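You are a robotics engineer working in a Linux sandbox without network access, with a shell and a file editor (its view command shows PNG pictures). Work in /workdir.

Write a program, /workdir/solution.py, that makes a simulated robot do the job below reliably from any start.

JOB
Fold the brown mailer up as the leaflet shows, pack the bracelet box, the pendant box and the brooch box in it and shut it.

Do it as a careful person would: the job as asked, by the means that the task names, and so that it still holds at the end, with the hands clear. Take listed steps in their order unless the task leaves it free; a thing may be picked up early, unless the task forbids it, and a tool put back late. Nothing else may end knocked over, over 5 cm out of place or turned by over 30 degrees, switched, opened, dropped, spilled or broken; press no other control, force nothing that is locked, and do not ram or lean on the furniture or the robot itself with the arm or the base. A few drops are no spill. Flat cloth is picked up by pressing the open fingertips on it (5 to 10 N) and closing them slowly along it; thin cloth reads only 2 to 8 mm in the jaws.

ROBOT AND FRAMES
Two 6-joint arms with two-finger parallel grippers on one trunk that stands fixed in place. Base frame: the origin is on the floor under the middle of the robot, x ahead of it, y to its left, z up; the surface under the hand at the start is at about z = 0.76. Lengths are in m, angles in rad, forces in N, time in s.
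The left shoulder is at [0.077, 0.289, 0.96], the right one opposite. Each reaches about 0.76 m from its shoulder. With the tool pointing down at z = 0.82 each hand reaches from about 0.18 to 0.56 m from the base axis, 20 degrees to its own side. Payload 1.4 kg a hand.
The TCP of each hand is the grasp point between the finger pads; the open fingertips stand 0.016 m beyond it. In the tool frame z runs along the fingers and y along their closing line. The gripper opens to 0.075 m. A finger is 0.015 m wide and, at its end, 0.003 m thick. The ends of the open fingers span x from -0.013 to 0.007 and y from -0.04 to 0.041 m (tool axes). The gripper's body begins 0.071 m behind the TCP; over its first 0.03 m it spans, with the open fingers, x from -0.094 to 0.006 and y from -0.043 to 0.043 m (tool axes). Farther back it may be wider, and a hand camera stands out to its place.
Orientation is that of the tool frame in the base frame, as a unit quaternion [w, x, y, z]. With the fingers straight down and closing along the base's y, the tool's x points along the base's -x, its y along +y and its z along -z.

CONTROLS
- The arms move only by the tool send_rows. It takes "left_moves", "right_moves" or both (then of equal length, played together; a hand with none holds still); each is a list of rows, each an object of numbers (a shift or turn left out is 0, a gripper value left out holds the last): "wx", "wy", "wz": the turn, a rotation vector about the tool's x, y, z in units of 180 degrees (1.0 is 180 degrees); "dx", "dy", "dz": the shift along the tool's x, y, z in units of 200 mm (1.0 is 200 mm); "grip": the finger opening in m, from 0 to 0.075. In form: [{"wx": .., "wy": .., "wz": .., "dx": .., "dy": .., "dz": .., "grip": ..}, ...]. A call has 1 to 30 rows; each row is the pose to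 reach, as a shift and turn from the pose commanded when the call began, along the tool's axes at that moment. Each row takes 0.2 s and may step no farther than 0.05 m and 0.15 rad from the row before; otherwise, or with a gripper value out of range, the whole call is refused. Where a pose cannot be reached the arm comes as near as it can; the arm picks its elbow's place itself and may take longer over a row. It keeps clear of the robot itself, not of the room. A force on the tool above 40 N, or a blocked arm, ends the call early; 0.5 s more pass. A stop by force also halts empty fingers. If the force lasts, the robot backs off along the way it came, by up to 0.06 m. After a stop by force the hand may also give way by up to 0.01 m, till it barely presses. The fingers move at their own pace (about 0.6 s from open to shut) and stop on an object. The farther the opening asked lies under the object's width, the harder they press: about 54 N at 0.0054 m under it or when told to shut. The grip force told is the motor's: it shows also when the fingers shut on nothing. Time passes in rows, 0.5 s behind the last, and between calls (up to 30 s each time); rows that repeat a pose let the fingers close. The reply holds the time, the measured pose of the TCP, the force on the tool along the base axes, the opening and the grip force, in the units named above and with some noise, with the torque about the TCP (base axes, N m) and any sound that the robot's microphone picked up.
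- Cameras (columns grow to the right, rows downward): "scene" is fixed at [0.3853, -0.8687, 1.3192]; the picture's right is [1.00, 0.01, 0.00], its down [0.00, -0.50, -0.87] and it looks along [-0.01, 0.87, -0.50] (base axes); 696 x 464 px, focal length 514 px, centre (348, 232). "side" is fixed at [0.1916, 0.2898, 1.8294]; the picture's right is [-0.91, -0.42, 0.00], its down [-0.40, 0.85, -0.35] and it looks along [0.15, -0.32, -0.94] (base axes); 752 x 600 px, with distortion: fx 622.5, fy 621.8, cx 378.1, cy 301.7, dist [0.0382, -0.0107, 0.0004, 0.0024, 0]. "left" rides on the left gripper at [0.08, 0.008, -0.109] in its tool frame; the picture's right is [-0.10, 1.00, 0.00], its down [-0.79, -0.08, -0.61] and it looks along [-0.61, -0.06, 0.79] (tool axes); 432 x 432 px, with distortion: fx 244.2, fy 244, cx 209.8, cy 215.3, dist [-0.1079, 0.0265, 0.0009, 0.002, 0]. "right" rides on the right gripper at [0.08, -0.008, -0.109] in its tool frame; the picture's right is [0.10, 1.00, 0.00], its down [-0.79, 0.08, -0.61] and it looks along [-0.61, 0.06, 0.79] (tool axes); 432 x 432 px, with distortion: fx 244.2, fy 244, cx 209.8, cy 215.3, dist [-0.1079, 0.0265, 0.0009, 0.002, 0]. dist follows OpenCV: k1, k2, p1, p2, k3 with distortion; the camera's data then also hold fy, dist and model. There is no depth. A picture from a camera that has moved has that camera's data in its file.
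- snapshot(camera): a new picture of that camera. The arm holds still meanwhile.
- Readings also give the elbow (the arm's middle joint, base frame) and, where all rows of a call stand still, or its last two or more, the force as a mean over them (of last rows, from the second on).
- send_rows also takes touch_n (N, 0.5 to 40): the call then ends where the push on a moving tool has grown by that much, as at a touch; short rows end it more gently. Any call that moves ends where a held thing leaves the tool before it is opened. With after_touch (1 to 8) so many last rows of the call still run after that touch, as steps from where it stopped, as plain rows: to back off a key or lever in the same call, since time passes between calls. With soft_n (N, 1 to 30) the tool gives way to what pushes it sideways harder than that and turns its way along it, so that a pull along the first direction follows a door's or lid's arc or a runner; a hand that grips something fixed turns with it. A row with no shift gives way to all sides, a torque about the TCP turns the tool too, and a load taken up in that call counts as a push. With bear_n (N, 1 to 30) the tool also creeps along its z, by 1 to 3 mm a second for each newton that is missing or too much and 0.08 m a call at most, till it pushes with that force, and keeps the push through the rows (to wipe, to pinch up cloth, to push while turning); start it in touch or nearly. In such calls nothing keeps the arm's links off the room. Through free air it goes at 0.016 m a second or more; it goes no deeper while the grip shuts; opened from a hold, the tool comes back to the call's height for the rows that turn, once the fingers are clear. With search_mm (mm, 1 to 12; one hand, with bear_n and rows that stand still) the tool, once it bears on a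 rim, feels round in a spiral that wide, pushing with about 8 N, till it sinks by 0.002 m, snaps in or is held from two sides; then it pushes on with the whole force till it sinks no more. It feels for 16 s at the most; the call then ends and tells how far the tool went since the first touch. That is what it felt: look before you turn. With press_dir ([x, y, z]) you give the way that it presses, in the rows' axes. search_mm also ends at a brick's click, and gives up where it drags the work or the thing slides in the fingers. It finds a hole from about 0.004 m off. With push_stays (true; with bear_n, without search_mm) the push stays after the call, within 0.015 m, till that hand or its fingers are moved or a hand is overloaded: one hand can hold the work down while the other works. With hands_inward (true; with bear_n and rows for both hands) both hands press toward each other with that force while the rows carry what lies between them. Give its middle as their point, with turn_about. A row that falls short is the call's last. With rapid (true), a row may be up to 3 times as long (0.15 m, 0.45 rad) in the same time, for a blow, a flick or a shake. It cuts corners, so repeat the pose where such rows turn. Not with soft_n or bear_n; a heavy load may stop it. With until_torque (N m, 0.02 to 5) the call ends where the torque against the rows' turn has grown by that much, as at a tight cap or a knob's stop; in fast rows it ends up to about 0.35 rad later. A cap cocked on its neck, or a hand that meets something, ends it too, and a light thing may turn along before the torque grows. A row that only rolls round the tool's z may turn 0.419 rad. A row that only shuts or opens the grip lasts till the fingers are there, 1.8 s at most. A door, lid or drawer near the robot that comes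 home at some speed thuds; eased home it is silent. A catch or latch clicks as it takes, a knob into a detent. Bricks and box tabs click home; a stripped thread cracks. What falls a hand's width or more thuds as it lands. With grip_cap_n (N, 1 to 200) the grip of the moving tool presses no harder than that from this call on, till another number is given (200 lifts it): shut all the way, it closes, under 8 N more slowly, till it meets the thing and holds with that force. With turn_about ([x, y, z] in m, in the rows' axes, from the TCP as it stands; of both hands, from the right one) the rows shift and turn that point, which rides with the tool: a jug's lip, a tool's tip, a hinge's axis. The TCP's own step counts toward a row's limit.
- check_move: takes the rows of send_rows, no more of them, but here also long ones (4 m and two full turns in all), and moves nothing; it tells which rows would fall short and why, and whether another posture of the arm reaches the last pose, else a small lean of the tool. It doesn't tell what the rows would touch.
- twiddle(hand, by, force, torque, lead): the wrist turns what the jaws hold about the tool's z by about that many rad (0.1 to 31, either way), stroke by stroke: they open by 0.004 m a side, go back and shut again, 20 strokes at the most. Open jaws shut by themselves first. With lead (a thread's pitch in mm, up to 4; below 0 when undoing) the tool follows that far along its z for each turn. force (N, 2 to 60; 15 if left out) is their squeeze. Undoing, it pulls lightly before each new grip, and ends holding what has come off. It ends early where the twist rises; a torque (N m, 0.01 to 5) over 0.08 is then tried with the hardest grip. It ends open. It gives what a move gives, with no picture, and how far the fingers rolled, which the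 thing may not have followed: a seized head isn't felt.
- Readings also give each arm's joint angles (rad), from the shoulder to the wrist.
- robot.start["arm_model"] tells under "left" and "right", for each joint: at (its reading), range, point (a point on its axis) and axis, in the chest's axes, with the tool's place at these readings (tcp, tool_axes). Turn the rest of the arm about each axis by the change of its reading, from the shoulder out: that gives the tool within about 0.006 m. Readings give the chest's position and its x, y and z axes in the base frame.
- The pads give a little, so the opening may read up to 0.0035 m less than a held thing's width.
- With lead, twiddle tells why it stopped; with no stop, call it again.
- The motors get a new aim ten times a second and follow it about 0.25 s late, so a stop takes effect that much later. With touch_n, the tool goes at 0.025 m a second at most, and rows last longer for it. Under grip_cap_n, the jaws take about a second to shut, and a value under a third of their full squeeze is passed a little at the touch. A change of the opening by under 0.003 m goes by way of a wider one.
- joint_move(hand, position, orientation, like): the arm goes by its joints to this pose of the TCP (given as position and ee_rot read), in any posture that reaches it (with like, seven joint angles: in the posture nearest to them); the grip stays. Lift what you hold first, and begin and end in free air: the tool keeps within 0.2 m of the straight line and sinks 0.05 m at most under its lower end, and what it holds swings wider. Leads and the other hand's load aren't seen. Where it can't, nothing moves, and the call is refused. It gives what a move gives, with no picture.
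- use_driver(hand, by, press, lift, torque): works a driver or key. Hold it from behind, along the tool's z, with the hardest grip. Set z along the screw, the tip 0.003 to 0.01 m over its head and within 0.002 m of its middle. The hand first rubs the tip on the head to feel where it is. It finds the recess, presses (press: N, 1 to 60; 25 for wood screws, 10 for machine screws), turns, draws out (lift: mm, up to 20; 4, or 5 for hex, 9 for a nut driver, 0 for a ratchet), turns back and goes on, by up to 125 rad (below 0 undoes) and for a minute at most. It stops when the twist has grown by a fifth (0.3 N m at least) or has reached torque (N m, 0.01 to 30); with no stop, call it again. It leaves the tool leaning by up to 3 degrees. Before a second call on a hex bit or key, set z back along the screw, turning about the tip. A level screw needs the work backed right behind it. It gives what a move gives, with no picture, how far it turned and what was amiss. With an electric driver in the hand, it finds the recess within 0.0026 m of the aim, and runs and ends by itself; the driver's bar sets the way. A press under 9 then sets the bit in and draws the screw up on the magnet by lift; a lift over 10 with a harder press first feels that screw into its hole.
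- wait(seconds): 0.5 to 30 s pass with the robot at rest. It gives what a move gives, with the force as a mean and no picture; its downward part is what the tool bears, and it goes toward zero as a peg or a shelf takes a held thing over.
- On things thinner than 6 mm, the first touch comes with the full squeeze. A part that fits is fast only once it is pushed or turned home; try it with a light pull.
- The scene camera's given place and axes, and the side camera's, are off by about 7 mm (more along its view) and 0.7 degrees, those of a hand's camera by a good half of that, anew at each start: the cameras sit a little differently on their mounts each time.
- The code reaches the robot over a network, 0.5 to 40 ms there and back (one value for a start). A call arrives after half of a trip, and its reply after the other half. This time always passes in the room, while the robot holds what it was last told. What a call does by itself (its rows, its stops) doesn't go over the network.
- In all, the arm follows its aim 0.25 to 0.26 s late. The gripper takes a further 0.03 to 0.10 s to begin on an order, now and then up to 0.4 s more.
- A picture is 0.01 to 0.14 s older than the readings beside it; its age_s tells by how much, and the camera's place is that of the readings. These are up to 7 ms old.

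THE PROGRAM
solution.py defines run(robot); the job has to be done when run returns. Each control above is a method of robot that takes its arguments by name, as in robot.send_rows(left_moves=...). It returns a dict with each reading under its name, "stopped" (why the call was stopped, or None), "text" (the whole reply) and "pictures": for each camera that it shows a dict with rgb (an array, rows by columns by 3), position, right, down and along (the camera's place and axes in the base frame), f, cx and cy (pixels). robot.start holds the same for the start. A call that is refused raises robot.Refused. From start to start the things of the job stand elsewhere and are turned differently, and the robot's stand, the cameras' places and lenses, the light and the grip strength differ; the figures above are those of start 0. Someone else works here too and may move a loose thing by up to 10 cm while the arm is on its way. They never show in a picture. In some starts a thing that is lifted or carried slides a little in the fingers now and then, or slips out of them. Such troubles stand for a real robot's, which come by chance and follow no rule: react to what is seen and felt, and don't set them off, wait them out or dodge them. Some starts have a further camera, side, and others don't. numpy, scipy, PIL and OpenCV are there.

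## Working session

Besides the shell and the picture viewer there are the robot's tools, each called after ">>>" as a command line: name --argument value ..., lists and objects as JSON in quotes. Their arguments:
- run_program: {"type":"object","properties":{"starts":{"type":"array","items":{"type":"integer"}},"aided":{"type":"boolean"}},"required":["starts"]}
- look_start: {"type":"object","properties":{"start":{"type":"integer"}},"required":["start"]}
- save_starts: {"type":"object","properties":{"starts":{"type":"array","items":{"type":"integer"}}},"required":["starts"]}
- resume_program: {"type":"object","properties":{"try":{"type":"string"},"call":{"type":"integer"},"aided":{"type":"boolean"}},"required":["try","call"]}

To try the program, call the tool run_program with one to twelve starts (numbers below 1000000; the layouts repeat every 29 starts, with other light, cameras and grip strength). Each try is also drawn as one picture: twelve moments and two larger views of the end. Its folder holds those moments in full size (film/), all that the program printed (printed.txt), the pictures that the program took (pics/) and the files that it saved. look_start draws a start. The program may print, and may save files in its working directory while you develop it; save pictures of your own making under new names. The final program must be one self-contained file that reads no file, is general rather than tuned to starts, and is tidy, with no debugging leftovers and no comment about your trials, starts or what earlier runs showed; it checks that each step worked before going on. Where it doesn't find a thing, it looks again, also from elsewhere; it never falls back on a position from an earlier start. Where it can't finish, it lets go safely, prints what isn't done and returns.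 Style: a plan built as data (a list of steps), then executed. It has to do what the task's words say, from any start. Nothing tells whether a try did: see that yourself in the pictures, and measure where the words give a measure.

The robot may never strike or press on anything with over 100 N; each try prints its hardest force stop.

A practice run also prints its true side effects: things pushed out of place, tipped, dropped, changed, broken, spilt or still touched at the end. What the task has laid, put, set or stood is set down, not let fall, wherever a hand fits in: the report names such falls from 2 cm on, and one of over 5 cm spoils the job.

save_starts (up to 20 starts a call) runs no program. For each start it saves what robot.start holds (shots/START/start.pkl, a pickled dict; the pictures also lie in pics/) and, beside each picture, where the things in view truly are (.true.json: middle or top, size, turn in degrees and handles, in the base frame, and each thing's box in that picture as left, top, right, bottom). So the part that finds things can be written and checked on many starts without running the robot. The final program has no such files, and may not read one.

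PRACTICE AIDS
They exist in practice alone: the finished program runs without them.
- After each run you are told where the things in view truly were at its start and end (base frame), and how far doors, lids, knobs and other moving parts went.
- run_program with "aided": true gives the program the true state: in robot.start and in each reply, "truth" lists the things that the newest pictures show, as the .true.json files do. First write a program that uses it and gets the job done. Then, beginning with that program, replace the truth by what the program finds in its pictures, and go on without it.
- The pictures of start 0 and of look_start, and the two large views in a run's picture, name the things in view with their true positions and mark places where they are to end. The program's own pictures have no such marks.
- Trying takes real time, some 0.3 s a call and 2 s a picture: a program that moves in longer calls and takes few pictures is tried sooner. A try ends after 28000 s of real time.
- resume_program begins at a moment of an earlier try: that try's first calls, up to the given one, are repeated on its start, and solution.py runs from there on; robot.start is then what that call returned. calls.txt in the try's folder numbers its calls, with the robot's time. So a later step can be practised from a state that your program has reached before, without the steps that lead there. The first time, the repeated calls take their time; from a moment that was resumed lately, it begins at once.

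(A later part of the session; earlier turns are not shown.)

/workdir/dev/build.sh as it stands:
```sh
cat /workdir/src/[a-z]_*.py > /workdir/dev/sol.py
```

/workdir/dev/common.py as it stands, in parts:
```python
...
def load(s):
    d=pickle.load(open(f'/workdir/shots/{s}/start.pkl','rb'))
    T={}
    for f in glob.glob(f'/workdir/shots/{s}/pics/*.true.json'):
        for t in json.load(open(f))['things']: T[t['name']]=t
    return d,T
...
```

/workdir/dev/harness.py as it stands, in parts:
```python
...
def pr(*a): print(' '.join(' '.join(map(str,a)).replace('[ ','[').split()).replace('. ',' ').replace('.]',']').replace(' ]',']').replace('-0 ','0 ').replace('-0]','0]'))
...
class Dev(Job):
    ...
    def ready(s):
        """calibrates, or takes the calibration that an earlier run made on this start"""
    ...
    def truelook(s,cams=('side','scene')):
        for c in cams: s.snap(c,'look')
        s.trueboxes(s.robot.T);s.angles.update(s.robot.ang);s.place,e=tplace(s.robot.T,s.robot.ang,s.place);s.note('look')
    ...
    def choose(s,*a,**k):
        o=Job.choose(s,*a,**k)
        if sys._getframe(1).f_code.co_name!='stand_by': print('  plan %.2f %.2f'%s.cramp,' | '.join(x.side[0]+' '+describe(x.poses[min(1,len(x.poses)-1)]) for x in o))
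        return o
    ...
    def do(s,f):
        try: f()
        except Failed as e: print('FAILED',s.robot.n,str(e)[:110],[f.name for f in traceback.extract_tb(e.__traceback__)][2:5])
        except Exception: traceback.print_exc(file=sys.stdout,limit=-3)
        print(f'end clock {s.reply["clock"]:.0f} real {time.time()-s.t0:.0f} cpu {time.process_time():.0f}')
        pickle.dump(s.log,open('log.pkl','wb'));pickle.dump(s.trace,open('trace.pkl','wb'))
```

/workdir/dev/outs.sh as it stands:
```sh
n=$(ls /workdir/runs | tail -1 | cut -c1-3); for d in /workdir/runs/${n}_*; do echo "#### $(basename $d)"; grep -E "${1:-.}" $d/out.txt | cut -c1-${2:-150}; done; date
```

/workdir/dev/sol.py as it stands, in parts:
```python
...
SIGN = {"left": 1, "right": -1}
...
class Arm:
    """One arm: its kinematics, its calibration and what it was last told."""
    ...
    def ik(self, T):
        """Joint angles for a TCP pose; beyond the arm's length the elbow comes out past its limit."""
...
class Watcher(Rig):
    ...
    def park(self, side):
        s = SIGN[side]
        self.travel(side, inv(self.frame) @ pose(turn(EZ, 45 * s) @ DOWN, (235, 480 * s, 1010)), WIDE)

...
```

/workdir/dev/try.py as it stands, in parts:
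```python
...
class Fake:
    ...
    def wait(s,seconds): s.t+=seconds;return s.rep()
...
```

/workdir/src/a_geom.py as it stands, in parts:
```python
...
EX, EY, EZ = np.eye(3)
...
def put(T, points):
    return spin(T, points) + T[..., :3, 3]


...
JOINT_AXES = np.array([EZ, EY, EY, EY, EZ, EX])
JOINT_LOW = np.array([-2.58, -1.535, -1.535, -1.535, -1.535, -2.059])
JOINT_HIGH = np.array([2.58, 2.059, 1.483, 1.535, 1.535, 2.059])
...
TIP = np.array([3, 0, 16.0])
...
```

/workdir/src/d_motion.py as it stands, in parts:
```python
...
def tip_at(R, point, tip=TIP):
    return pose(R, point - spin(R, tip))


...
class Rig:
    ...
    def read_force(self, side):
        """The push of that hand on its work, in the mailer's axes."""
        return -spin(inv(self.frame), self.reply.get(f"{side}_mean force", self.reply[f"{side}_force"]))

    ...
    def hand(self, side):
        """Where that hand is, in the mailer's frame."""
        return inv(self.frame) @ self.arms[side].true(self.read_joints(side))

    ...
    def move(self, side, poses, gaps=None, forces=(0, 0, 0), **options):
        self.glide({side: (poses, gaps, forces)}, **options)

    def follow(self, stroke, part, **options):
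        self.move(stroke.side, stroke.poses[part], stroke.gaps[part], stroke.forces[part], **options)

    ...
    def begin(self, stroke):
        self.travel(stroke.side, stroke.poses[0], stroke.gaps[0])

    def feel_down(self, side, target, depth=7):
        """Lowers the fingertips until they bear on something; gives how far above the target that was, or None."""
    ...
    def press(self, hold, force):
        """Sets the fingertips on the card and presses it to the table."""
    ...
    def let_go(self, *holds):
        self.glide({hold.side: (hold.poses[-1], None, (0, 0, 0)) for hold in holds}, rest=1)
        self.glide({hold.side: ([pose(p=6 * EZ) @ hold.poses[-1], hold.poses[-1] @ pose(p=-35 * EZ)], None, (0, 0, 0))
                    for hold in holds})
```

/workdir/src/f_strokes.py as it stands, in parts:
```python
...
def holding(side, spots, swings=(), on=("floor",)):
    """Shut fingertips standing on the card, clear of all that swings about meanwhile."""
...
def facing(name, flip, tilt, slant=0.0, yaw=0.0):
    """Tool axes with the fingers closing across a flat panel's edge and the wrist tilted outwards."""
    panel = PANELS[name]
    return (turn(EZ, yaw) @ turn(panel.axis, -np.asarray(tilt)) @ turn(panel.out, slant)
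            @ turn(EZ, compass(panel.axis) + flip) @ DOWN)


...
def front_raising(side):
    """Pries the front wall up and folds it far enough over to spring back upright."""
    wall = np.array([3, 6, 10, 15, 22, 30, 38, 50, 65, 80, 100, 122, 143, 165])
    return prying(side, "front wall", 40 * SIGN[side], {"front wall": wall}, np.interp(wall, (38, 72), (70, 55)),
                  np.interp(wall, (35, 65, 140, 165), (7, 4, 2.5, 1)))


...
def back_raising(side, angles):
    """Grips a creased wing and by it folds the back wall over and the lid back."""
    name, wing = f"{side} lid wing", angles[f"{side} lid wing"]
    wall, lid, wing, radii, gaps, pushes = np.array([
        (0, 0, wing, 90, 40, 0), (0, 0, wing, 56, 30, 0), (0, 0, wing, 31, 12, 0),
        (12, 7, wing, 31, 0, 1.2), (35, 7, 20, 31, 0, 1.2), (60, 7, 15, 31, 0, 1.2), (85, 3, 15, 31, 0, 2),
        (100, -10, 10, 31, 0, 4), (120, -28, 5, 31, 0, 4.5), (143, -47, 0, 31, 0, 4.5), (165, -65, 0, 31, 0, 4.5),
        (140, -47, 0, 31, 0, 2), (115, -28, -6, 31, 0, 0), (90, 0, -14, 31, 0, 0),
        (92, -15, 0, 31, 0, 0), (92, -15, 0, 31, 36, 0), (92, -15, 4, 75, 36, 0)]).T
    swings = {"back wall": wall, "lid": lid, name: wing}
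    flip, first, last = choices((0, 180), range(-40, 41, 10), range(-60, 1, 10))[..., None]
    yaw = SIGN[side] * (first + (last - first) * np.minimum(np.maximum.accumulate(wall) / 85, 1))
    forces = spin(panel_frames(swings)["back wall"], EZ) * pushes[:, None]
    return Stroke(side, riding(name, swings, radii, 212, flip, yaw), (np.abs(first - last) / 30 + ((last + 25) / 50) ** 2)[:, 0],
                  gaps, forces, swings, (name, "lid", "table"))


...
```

```bash
cd /workdir/dev; cat > tr.py <<'E'
import pickle,sys
from sol import *
np.set_printoptions(precision=2,suppress=True,linewidth=200)
t=pickle.load(open(f'../runs/{sys.argv[1]}/trace.pkl','rb'))
for a,r in t[-int(sys.argv[2]):]:
    print(r['clock'],*[f"{h[0]} aim{Arm(h).ik(a[h])} q{np.array(r[h+'_joint angles'])} F{r[h+'_force']}" for h in SIGN],[(k,v) for k,v in r.items() if 'reach' in k])
E
python3 tr.py 036_start28 3; grep plan ../runs/036_start28/out.txt ../runs/036_start24/out.txt; python3 tr.py 036_start0 5 | sed 's/aim\[[^]]*\]//g'
```

```text
39.3 l aim[ 0.11  0.25  0.67  0.83  0.22 -1.86] q[-0.11  0.25  0.    2.24  0.82  1.79  1.85] F[0.9, 0.0, -0.2] r aim[ 0.73  1.17 -1.13  1.33 -0.23  1.07] q[0.73 1.37 0.   0.14 1.52 1.81 1.06] F[12.8, 12.6, 3.3] []
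44.6 l aim[ 0.22 -0.51  0.66  1.3  -0.1   1.05] q[-0.22 -0.52  0.    2.24  1.3   1.48 -1.05] F[0.9, 0.6, 0.1] r aim[ 0.73  1.17 -1.13  1.33 -0.23  1.07] q[0.73 1.36 0.   0.07 1.52 1.81 1.06] F[-0.3, -1.1, 0.0] []
46.4 l aim[ 0.22 -0.52  0.67  1.3  -0.09  1.05] q[-0.22 -0.52  0.    2.24  1.3   1.48 -1.05] F[0.3, -0.3, 0.1] r aim[ 0.72  1.16 -1.12  1.3  -0.23  1.05] q[0.72 1.37 0.   0.03 1.52 1.8  1.05] F[0.2, 1.7, 0.8] []
../runs/036_start28/out.txt:  plan 0.08 0.22 l r94 l15 t-56 @[-15 191   3] | r r-41 l15 t104 @[   9 -149    3]
../runs/036_start24/out.txt:  plan 0.04 0.17 l r91 l15 t-79 @[ -6 175   3] | r r-89 l15 t101 @[  -1 -165    3]
../runs/036_start24/out.txt:  plan 0.00 1.67 r r90 l40 t-140 @[-28   0   4] | l r-0 l6 t90 @[207 140   3] | l r7 l67 t101 @[212 148  23]
../runs/036_start24/out.txt:  plan 0.06 0.20 l r87 l15 t-83 @[ 15 167   3] | r r87 l15 t97 @[  -5 -172    3]
../runs/036_start24/out.txt:  plan 0.04 0.17 l r89 l15 t-101 @[  5 170   3] | r r89 l15 t99 @[   0 -170    3]
../runs/036_start24/out.txt:  plan 0.06 1.01 r r0 l28 t-140 @[ 20 -50   4] | l r89 l12 t121 @[-119   31    4]
55.7 l  q[-0.19  1.1   0.    0.92  1.06  1.49  0.19] F[0.2, -0.2, 0.6] r  q[ 1.07  0.79  0.    1.76 -0.13  1.58 -0.92] F[-0.6, 0.4, 22.7] []
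56.9 l  q[-0.19  1.11  0.    0.92  1.05  1.49  0.19] F[-1.2, 0.1, 1.1] r  q[ 1.07  0.79  0.    1.76 -0.13  1.58 -0.92] F[-0.3, -0.4, 21.3] []
58.0 l  q[-0.19  1.11  0.    0.92  1.05  1.49  0.19] F[1.9, 1.6, 3.9] r  q[ 1.07  0.79  0.    1.76 -0.13  1.58 -0.92] F[0.5, 0.1, 21.6] []
60.1 l  q[-0.17  1.12  0.    0.92  1.05  1.49  0.21] F[0.8, 5.7, 5.0] r  q[ 1.07  0.79  0.    1.76 -0.13  1.58 -0.92] F[-0.7, -0.1, 21.5] []
61.1 l  q[-0.17  1.12  0.    0.92  1.05  1.49  0.21] F[2.3, 0.5, 5.1] r  q[ 1.07  0.78  0.    1.76 -0.17  1.6  -0.93] F[1.2, -0.1, 1.7] []
```

```bash
cd /workdir; cp solution.py dev/flow1.py; sed -i 's/JOINT_LOW = np.array(\[-2.58, -1.535, -1.535,/JOINT_LOW = np.array([-2.58, -1.535, -1.0,/' src/a_geom.py
python3 - <<'E'
p='/workdir/src/f_strokes.py';s=open(p).read()
s=s.replace("122, 143, 165])","122, 146])").replace("(35, 65, 140, 165), (7, 4, 2.5, 1)","(35, 65, 140), (7, 4, 2.5)")
s=s.replace("(143, -47, 0, 31, 0, 4.5), (165, -65, 0, 31, 0, 4.5),\n        (140, -47, 0, 31, 0, 2)","(135, -42, 0, 31, 0, 4.5), (146, -54, 0, 31, 0, 4.5),\n        (130, -42, 0, 31, 0, 2)")
open(p,'w').write(s)
E
sh dev/build.sh
cat > solution.py <<'E'
import sys; sys.path.insert(0,'/workdir/dev')
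from harness import *
def run(robot):
    j=Dev(robot)
    def f():
        j.ready()
        for h in SIGN: j.park(h)
        j.truelook(('scene',))
        side='left';name='front wall';pry=front_raising(side)
        hold,pry=j.choose(holding('right',[(30,-40)]),pry)
        j.press(hold,23);hold.forces[0]-=3*EX;j.follow(hold,0);j.begin(pry)
        flip=0 if pry.poses[1][:3,0]@facing(name,0,8)[:,0]>0 else 180
        def at(r,z,t=6,slant=0):
            R=facing(name,flip,t,slant);c=np.array([-6.5*np.sign(facing(name,flip,t,20)[2,0]),np.sign(-R[0,1])*25,16]);return tip_at(R,np.array([-66.5-r,46,z+h0[0]]),c)
        A=lambda:j.robot.ang.get(name,0);h0=[0]
        M=dict(A=(7,[(2,6,0),(11,22,0)]),B=(10.5,[(2,6,0),(11,22,0)]),C=(7,[(2,6,0),(3,28,0),(11,28,0)]),D=(7,[(1,6,0),(1,6,25),(2.5,28,25),(10,28,25)]),
          E=(7,[(0,16,0),(2,16,0),(4,28,0),(11,28,0)]),G=(4,[(1,6,0),(1,6,25),(2.5,28,25),(10,28,25)]),H=(7,[(3.5,12,0),(1,12,18),(2.5,28,18),(10,28,18)]),I=(10.5,[(2,6,0),(3,28,0),(11,28,0)]))
        order={12:'ACDEGHBI',27:'DGHECAIB',0:'EHGCDABI'}[j.number]
        for mode in order+order:
            push,path=M[mode]
            try:
                j.truelook(());h0[0]=0;j.move(side,at(76,12),50);h0[0]=j.feel_down(side,at(76,0),9);o=[]
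                j.move(side,[at(76,0),at(70,0),at(70,0)],forces=[-1.5*EZ,2.5*EX-2*EZ,(push+1)*EX-2*EZ],speed=20);o.extend([j.read_force(side)[::2].round(),(put(j.hand(side),TIP)-put(at(70,0),TIP))[::2]])
                for k in path:
                    j.move(side,at(70,*k),forces=push*EX,speed=25);o.append(A())
                j.wait(2);o+=['->',A()]
                j.move(side,[at(70,*k),at(80,14),at(80,16)]);pr('R',mode,*o,'res',A())
            except Failed as e: print('R F',mode,e);j.move(side,pry.poses[0]);j.press(hold,23)
        j.move(side,pry.poses[0]);j.let_go(hold)
    j.do(f)
E
python3 dev/try.py 12 | cut -c1-200 | tail -3
```

```text
R I [12 -2] [0 0] 0 0 0 -> 0 res 0
end clock 223 real 1 cpu 1
 robot time 223
```

>>> run_program --starts '[0,12,27]' --aided true

```text
start 0: the program ran to its end; ended at 272 s after 179 calls; force stops 0; side effects: none; picture: runs/037_start0/film.png
truly, at the start (base frame, m): brown mailer middle [0.397, 0.096, 0.761], turned -93.0 degrees; bracelet box middle [0.285, -0.262, 0.769], turned -148.0 degrees; brown mailer inside top [0.401, 0.095, 0.763], turned -93.0 degrees; pendant box middle [0.448, -0.231, 0.769], turned 4.0 degrees; brooch box middle [0.523, -0.143, 0.769], turned -72.0 degrees; brown mailer front wall middle [0.295, 0.1, 0.761], turned to 0.0 degrees (shut 90.0, open 0.0); brown mailer left front ear middle [0.303, 0.235, 0.761], turned to -0.0 degrees (shut 90.0, open 0.0); brown mailer right front ear middle [0.29, -0.034, 0.761], turned to -0.0 degrees (shut 90.0, open 0.0); brown mailer left outer wall middle [0.404, 0.239, 0.761], turned to 0.0 degrees (shut 90.0, open 0.0); brown mailer right outer wall middle [0.39, -0.048, 0.761], turned to 0.0 degrees (shut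 90.0, open 0.0); brown mailer right inner wall middle [0.386, -0.125, 0.761], turned to 0.0 degrees (shut 90.0, open 0.0); brown mailer back wall middle [0.499, 0.091, 0.761], turned to -0.0 degrees (shut 90.0, open 0.0); brown mailer left wall top middle [0.406, 0.278, 0.761], turned to 0.0 degrees (shut 90.0, open 0.0); brown mailer right wall top middle [0.388, -0.087, 0.761], turned to 0.0 degrees (shut 90.0, open 0.0); brown mailer left back ear middle [0.504, 0.226, 0.761], turned to 0.0 degrees (shut 90.0, open 0.0); brown mailer right back ear middle [0.491, -0.044, 0.761], turned to 0.0 degrees (shut 90.0, open 0.0)
truly, at the end (base frame, m): brown mailer middle [0.408, 0.097, 0.761], turned -98.0 degrees; bracelet box middle [0.285, -0.262, 0.769], turned -148.0 degrees; brown mailer inside top [0.411, 0.097, 0.763], turned -98.0 degrees; pendant box middle [0.448, -0.231, 0.769], turned 4.0 degrees; brooch box middle [0.523, -0.143, 0.769], turned -72.0 degrees; brown mailer front wall middle [0.307, 0.11, 0.762], turned to 0.2 degrees (shut 90.0, open 0.0); brown mailer right outer wall middle [0.389, -0.046, 0.762], turned to 0.3 degrees (shut 90.0, open 0.0); brown mailer back wall middle [0.509, 0.084, 0.762], turned to 0.0 degrees (shut 90.0, open 0.0); brown mailer right back ear middle [0.49, -0.05, 0.762], turned to 0.0 degrees (shut 90.0, open 0.0); brown mailer left front ear middle [0.325, 0.244, 0.762], turned to 0.0 degrees (shut 90.0, open 0.0); brown mailer right wall top middle [0.383, -0.084, 0.762], turned to -0.1 degrees (shut 90.0, open 0.0); brown mailer right front ear middle [0.29, -0.024, 0.762], turned to 0.0 degrees (shut 90.0, open 0.0); brown mailer right inner wall middle [0.378, -0.122, 0.762], turned to -0.1 degrees (shut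 90.0, open 0.0); brown mailer left outer wall middle [0.426, 0.24, 0.762], turned to 0.3 degrees (shut 90.0, open 0.0); brown mailer lid middle [0.608, 0.07, 0.762], turned to -0.0 degrees (shut 90.0, open 0.0); brown mailer right lid wing middle [0.593, -0.052, 0.762], turned to 0.0 degrees (shut 90.0, open 0.0)
truly, parts that move: brown mailer front wall turns from 90 (shut) to 0 (open) degrees: 0 at the start, 0 to 10 on the way, 0.2 at the end; brown mailer left front ear turns from 90 (shut) to 0 (open) degrees: -0 at the start, -0 to -0 on the way, 0 at the end; brown mailer right front ear turns from 90 (shut) to 0 (open) degrees: -0 at the start, -0 to -0 on the way, 0 at the end; brown mailer left outer wall turns from 90 (shut) to 0 (open) degrees: 0 at the start, 0 to 0.3 on the way, 0.3 at the end; brown mailer right outer wall turns from 90 (shut) to 0 (open) degrees: 0 at the start, 0 to 0.5 on the way, 0.3 at the end; brown mailer right inner wall turns from 90 (shut) to 0 (open) degrees: 0 at the start, -0.1 to 0 on the way, -0.1 at the end; brown mailer back wall turns from 90 (shut) to 0 (open) degrees: -0 at the start, -0 to -0 on the way, 0 at the end; brown mailer left wall top turns from 90 (shut) to 0 (open) degrees: 0 at the start, -0.1 to 0 on the way, -0.1 at the end

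start 12: the program ran to its end; ended at 281 s after 184 calls; force stops 0; side effects: none; picture: runs/037_start12/film.png
truly, at the start (base frame, m): brown mailer middle [0.434, 0.144, 0.761], turned -91.0 degrees; bracelet box middle [0.386, -0.273, 0.769], turned -25.0 degrees; brown mailer inside top [0.438, 0.144, 0.763], turned -91.0 degrees; pendant box middle [0.545, -0.133, 0.769], turned -148.0 degrees; brooch box middle [0.679, -0.099, 0.769], turned 42.0 degrees; brown mailer front wall middle [0.332, 0.145, 0.761], turned to 0.0 degrees (shut 90.0, open 0.0); brown mailer right front ear middle [0.331, 0.01, 0.761], turned to -0.0 degrees (shut 90.0, open 0.0); brown mailer right inner wall middle [0.431, -0.078, 0.761], turned to 0.0 degrees (shut 90.0, open 0.0); brown mailer right wall top middle [0.432, -0.039, 0.761], turned to 0.0 degrees (shut 90.0, open 0.0); brown mailer left front ear middle [0.335, 0.28, 0.761], turned to -0.0 degrees (shut 90.0, open 0.0); brown mailer right outer wall middle [0.432, 0.0, 0.761], turned to 0.0 degrees (shut 90.0, open 0.0); brown mailer left outer wall middle [0.435, 0.288, 0.761], turned to 0.0 degrees (shut 90.0, open 0.0); brown mailer back wall middle [0.536, 0.142, 0.761], turned to -0.0 degrees (shut 90.0, open 0.0); brown mailer left wall top middle [0.436, 0.326, 0.761], turned to 0.0 degrees (shut 90.0, open 0.0); brown mailer right back ear middle [0.533, 0.007, 0.761], turned to 0.0 degrees (shut 90.0, open 0.0); brown mailer left inner wall middle [0.436, 0.365, 0.761], turned to 0.0 degrees (shut 90.0, open 0.0)
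truly, at the end (base frame, m): brown mailer middle [0.441, 0.145, 0.761], turned -94.0 degrees; bracelet box middle [0.386, -0.273, 0.769], turned -25.0 degrees; brown mailer inside top [0.445, 0.145, 0.763], turned -94.0 degrees; pendant box middle [0.545, -0.133, 0.769], turned -148.0 degrees; brooch box middle [0.679, -0.099, 0.769], turned 42.0 degrees; brown mailer front wall middle [0.34, 0.153, 0.762], turned to 0.0 degrees (shut 90.0, open 0.0); brown mailer right outer wall middle [0.431, 0.002, 0.762], turned to 0.2 degrees (shut 90.0, open 0.0); brown mailer back wall middle [0.543, 0.138, 0.762], turned to 0.0 degrees (shut 90.0, open 0.0); brown mailer left front ear middle [0.351, 0.287, 0.762], turned to 0.0 degrees (shut 90.0, open 0.0); brown mailer right back ear middle [0.532, 0.003, 0.762], turned to 0.0 degrees (shut 90.0, open 0.0); brown mailer right wall top middle [0.428, -0.037, 0.762], turned to -0.1 degrees (shut 90.0, open 0.0); brown mailer right front ear middle [0.331, 0.018, 0.762], turned to 0.0 degrees (shut 90.0, open 0.0); brown mailer right inner wall middle [0.425, -0.075, 0.762], turned to -0.1 degrees (shut 90.0, open 0.0); brown mailer left outer wall middle [0.452, 0.289, 0.762], turned to 0.1 degrees (shut 90.0, open 0.0); brown mailer lid middle [0.643, 0.13, 0.762], turned to -0.0 degrees (shut 90.0, open 0.0); brown mailer right lid wing middle [0.635, 0.007, 0.762], turned to 0.0 degrees (shut 90.0, open 0.0)
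truly, parts that move: brown mailer front wall turns from 90 (shut) to 0 (open) degrees: 0 at the start, 0 to 10.3 on the way, 0 at the end; brown mailer right front ear turns from 90 (shut) to 0 (open) degrees: -0 at the start, -0 to -0 on the way, 0 at the end; brown mailer right inner wall turns from 90 (shut) to 0 (open) degrees: 0 at the start, -0.1 to 0 on the way, -0.1 at the end; brown mailer right wall top turns from 90 (shut) to 0 (open) degrees: 0 at the start, -0.1 to 0 on the way, -0.1 at the end; brown mailer left front ear turns from 90 (shut) to 0 (open) degrees: -0 at the start, -0 to -0 on the way, 0 at the end; brown mailer right outer wall turns from 90 (shut) to 0 (open) degrees: 0 at the start, 0 to 0.3 on the way, 0.2 at the end; brown mailer left outer wall turns from 90 (shut) to 0 (open) degrees: 0 at the start, 0 to 0.1 on the way, 0.1 at the end; brown mailer back wall turns from 90 (shut) to 0 (open) degrees: -0 at the start, -0 to -0 on the way, 0 at the end

start 27: the program ran to its end; ended at 296 s after 193 calls; force stops 0; side effects: none; picture: runs/037_start27/film.png
truly, at the start (base frame, m): brown mailer middle [0.421, 0.142, 0.761], turned -94.0 degrees; bracelet box middle [0.236, -0.221, 0.769], turned -96.0 degrees; brown mailer inside top [0.425, 0.142, 0.763], turned -94.0 degrees; pendant box middle [0.34, -0.196, 0.769], turned -116.0 degrees; brooch box middle [0.554, -0.189, 0.769], turned -12.0 degrees; brown mailer front wall middle [0.32, 0.148, 0.761], turned to 0.0 degrees (shut 90.0, open 0.0); brown mailer right front ear middle [0.312, 0.014, 0.761], turned to -0.0 degrees (shut 90.0, open 0.0); brown mailer right outer wall middle [0.412, -0.002, 0.761], turned to 0.0 degrees (shut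 90.0, open 0.0); brown mailer right wall top middle [0.409, -0.041, 0.761], turned to 0.0 degrees (shut 90.0, open 0.0); brown mailer left front ear middle [0.329, 0.283, 0.761], turned to -0.0 degrees (shut 90.0, open 0.0); brown mailer right inner wall middle [0.407, -0.079, 0.761], turned to 0.0 degrees (shut 90.0, open 0.0); brown mailer back wall middle [0.523, 0.135, 0.761], turned to -0.0 degrees (shut 90.0, open 0.0); brown mailer left outer wall middle [0.43, 0.285, 0.761], turned to 0.0 degrees (shut 90.0, open 0.0); brown mailer right back ear middle [0.513, 0.001, 0.761], turned to 0.0 degrees (shut 90.0, open 0.0); brown mailer left wall top middle [0.433, 0.324, 0.761], turned to 0.0 degrees (shut 90.0, open 0.0); brown mailer left back ear middle [0.53, 0.27, 0.761], turned to 0.0 degrees (shut 90.0, open 0.0)
truly, at the end (base frame, m): brown mailer middle [0.44, 0.145, 0.761], turned -103.0 degrees; bracelet box middle [0.236, -0.221, 0.769], turned -96.0 degrees; brown mailer inside top [0.444, 0.144, 0.763], turned -103.0 degrees; pendant box middle [0.34, -0.196, 0.769], turned -116.0 degrees; brooch box middle [0.554, -0.189, 0.769], turned -12.0 degrees; brown mailer front wall middle [0.341, 0.167, 0.762], turned to 0.0 degrees (shut 90.0, open 0.0); brown mailer right outer wall middle [0.409, 0.004, 0.762], turned to 0.1 degrees (shut 90.0, open 0.0); brown mailer back wall middle [0.54, 0.123, 0.762], turned to 0.0 degrees (shut 90.0, open 0.0); brown mailer right back ear middle [0.509, -0.009, 0.762], turned to 0.0 degrees (shut 90.0, open 0.0); brown mailer left front ear middle [0.371, 0.299, 0.762], turned to 0.0 degrees (shut 90.0, open 0.0); brown mailer right wall top middle [0.4, -0.034, 0.762], turned to -0.1 degrees (shut 90.0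, open 0.0); brown mailer right front ear middle [0.313, 0.035, 0.762], turned to 0.0 degrees (shut 90.0, open 0.0); brown mailer right inner wall middle [0.392, -0.071, 0.762], turned to -0.1 degrees (shut 90.0, open 0.0); brown mailer left outer wall middle [0.472, 0.285, 0.762], turned to 0.2 degrees (shut 90.0, open 0.0); brown mailer lid middle [0.638, 0.101, 0.762], turned to -0.0 degrees (shut 90.0, open 0.0); brown mailer right lid wing middle [0.612, -0.02, 0.762], turned to 0.0 degrees (shut 90.0, open 0.0)
truly, parts that move: brown mailer front wall turns from 90 (shut) to 0 (open) degrees: 0 at the start, 0 to 12 on the way, 0 at the end; brown mailer right front ear turns from 90 (shut) to 0 (open) degrees: -0 at the start, -0 to -0 on the way, 0 at the end; brown mailer right outer wall turns from 90 (shut) to 0 (open) degrees: 0 at the start, 0 to 0.4 on the way, 0.1 at the end; brown mailer right wall top turns from 90 (shut) to 0 (open) degrees: 0 at the start, -0.1 to 0 on the way, -0.1 at the end; brown mailer left front ear turns from 90 (shut) to 0 (open) degrees: -0 at the start, -0 to -0 on the way, 0 at the end; brown mailer right inner wall turns from 90 (shut) to 0 (open) degrees: 0 at the start, -0.1 to 0 on the way, -0.1 at the end; brown mailer back wall turns from 90 (shut) to 0 (open) degrees: -0 at the start, -0 to -0 on the way, 0 at the end; brown mailer left outer wall turns from 90 (shut) to 0 (open) degrees: 0 at the start, 0 to 0.2 on the way, 0.2 at the end
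```

```bash
cd /workdir; sh dev/outs.sh '^R|FAIL|Error' 110
```

```text
#### 037_start0
R E [8 -6] [2 1.1] 0.3 0.5 2.2 0.5 -> 0.5 res 0.5
R H [7 -3] [2.3 0.6] 2.5 2.7 4.4 9.5 -> 9.7 res 0.0
R G [4 -6] [0.6 0.5] 0.2 0.1 1.5 0.8 -> 0.8 res 0.8
R C [7 -2] [2.1 1.2] 1.6 2.7 8.0 -> 8.1 res 0.2
R D [7 0] [2.6 1.1] 0.2 0.6 2.2 7.8 -> 7.8 res 0.0
R A [7 -6] [1.8 0.6] 0.8 0.3 -> 0.3 res 0.3
R B [11 1] [6.2 2] 1.4 9.9 -> 10.0 res 0.0
R I [9 -2] [5.5 1.5] 1.4 2.8 0.2 -> 0.2 res 0.2
R E [8 -5] [2 0.9] 0.5 1.1 2.5 0.4 -> 0.4 res 0.4
R H [8 -5] [1.9 1] 2.3 2.2 3.7 9.3 -> 9.3 res 0.0
R G [6 -2] [0.7 0.5] 0.5 0.5 1.6 0.7 -> 0.7 res 0.7
R C [8 -5] [1.9 0.8] 1.5 2.2 8.2 -> 8.3 res 0.0
R D [8 -6] [1.9 1.1] 0.5 0.5 2.1 7.9 -> 7.9 res 0.4
R A [7 -6] [1.8 1.1] 1.1 8.0 -> 8.0 res 0.0
R B [10 -4] [4.2 1.6] 0.8 -0.0 -> 0.0 res 0.0
R I [10 0] [4.4 1.3] 1.4 2.7 0.2 -> 0.2 res 0.2
#### 037_start12
R A [8 0] [5 0.9] 1.2 0.1 -> 0.1 res 0.1
R C [8 -2] [5 1] 1.2 2.5 0.1 -> 0.1 res 0.1
R D [7 0] [5.2 1] 1.3 1.5 1.7 0.1 -> 0.1 res 0.1
R E [8 0] [5.1 1] 0.4 1.4 3.4 0.2 -> 0.2 res 0.2
R G [5 -5] [3.8 0.5] 0.5 0.8 1.4 0.7 -> 0.7 res 0.7
R H [9 -1] [5 1] 3.5 3.4 5.0 10.3 -> 10.3 res 0.0
R B [10 2] [7.9 2] 1.4 9.1 -> 9.1 res 0.0
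R I [12 0] [8.4 1.7] 1.6 2.8 8.7 -> 8.8 res 0.0
R A [8 -3] [4.7 0.6] 1.5 0.0 -> 0.0 res 0.0
R C [7 -4] [4.8 1.1] 1.0 1.5 0.1 -> 0.1 res 0.1
R D [9 0] [5 0.5] 0.5 1.2 0.9 7.0 -> 7.0 res 0.2
R E [7 -6] [4.6 0.8] 0.6 0.6 2.7 0.0 -> 0.0 res 0.0
R G [4 -6] [3.1 0.5] 0.4 0.2 1.0 0.7 -> 0.7 res 0.7
R H [7 -6] [5.4 0.9] 2.9 3.3 4.1 9.1 -> 9.2 res 0.0
R B [12 -2] [6.6 1.3] 0.6 8.6 -> 8.6 res 0.0
R I [12 -2] [6.8 1.1] 0.7 1.4 8.0 -> 8.0 res 0.0
#### 037_start27
R D [8 0] [4.8 0.8] 0.7 2.0 2.5 8.2 -> 8.3 res -0.0
R G [4 -1] [3.1 0.9] 1.1 1.3 1.5 1.0 -> 1.0 res 1.0
R H [7 -1] [4.8 1.4] 3.9 4.5 5.7 12.0 -> 12.0 res -0.0
R E [8 -1] [4.4 1] 0.4 1.4 2.9 0.4 -> 0.4 res 0.4
R C [8 0] [5.5 1.7] 2.1 3.3 0.4 -> 0.4 res 0.4
R A [8 0] [4.5 1] 1.8 9.7 -> 9.7 res -0.0
R I [10 -5] [12.3 2.1] 1.8 0.5 0.5 -> 0.4 res 0.4
R B [11 0] [7.9 2] 1.8 9.8 -> 9.8 res 0.0
R D [8 -1] [4.3 1.3] 0.6 1.5 2.3 8.9 -> 8.9 res 0.0
R G [5 -4] [2.9 0.3] 0.5 0.8 2.1 1.1 -> 1.1 res 1.1
R H [7 1] [4.7 1.2] 4.3 4.5 6.0 11.4 -> 11.4 res 0.0
R E [7 1] [4.3 1.7] 0.7 1.7 3.7 0.4 -> 0.4 res 0.4
R C [6 -3] [4.2 1.2] 1.2 3.1 9.5 -> 9.5 res 0.0
R A [8 -2] [4.4 1.2] 1.2 0.3 -> 0.3 res 0.3
R I [11 -1] [7.5 1.7] 1.2 2.7 9.5 -> 0.0 res 0.0
R B [10 -3] [6.9 1.6] 1.0 -0.0 -> 0.0 res 0.0
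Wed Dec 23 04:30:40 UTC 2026
```

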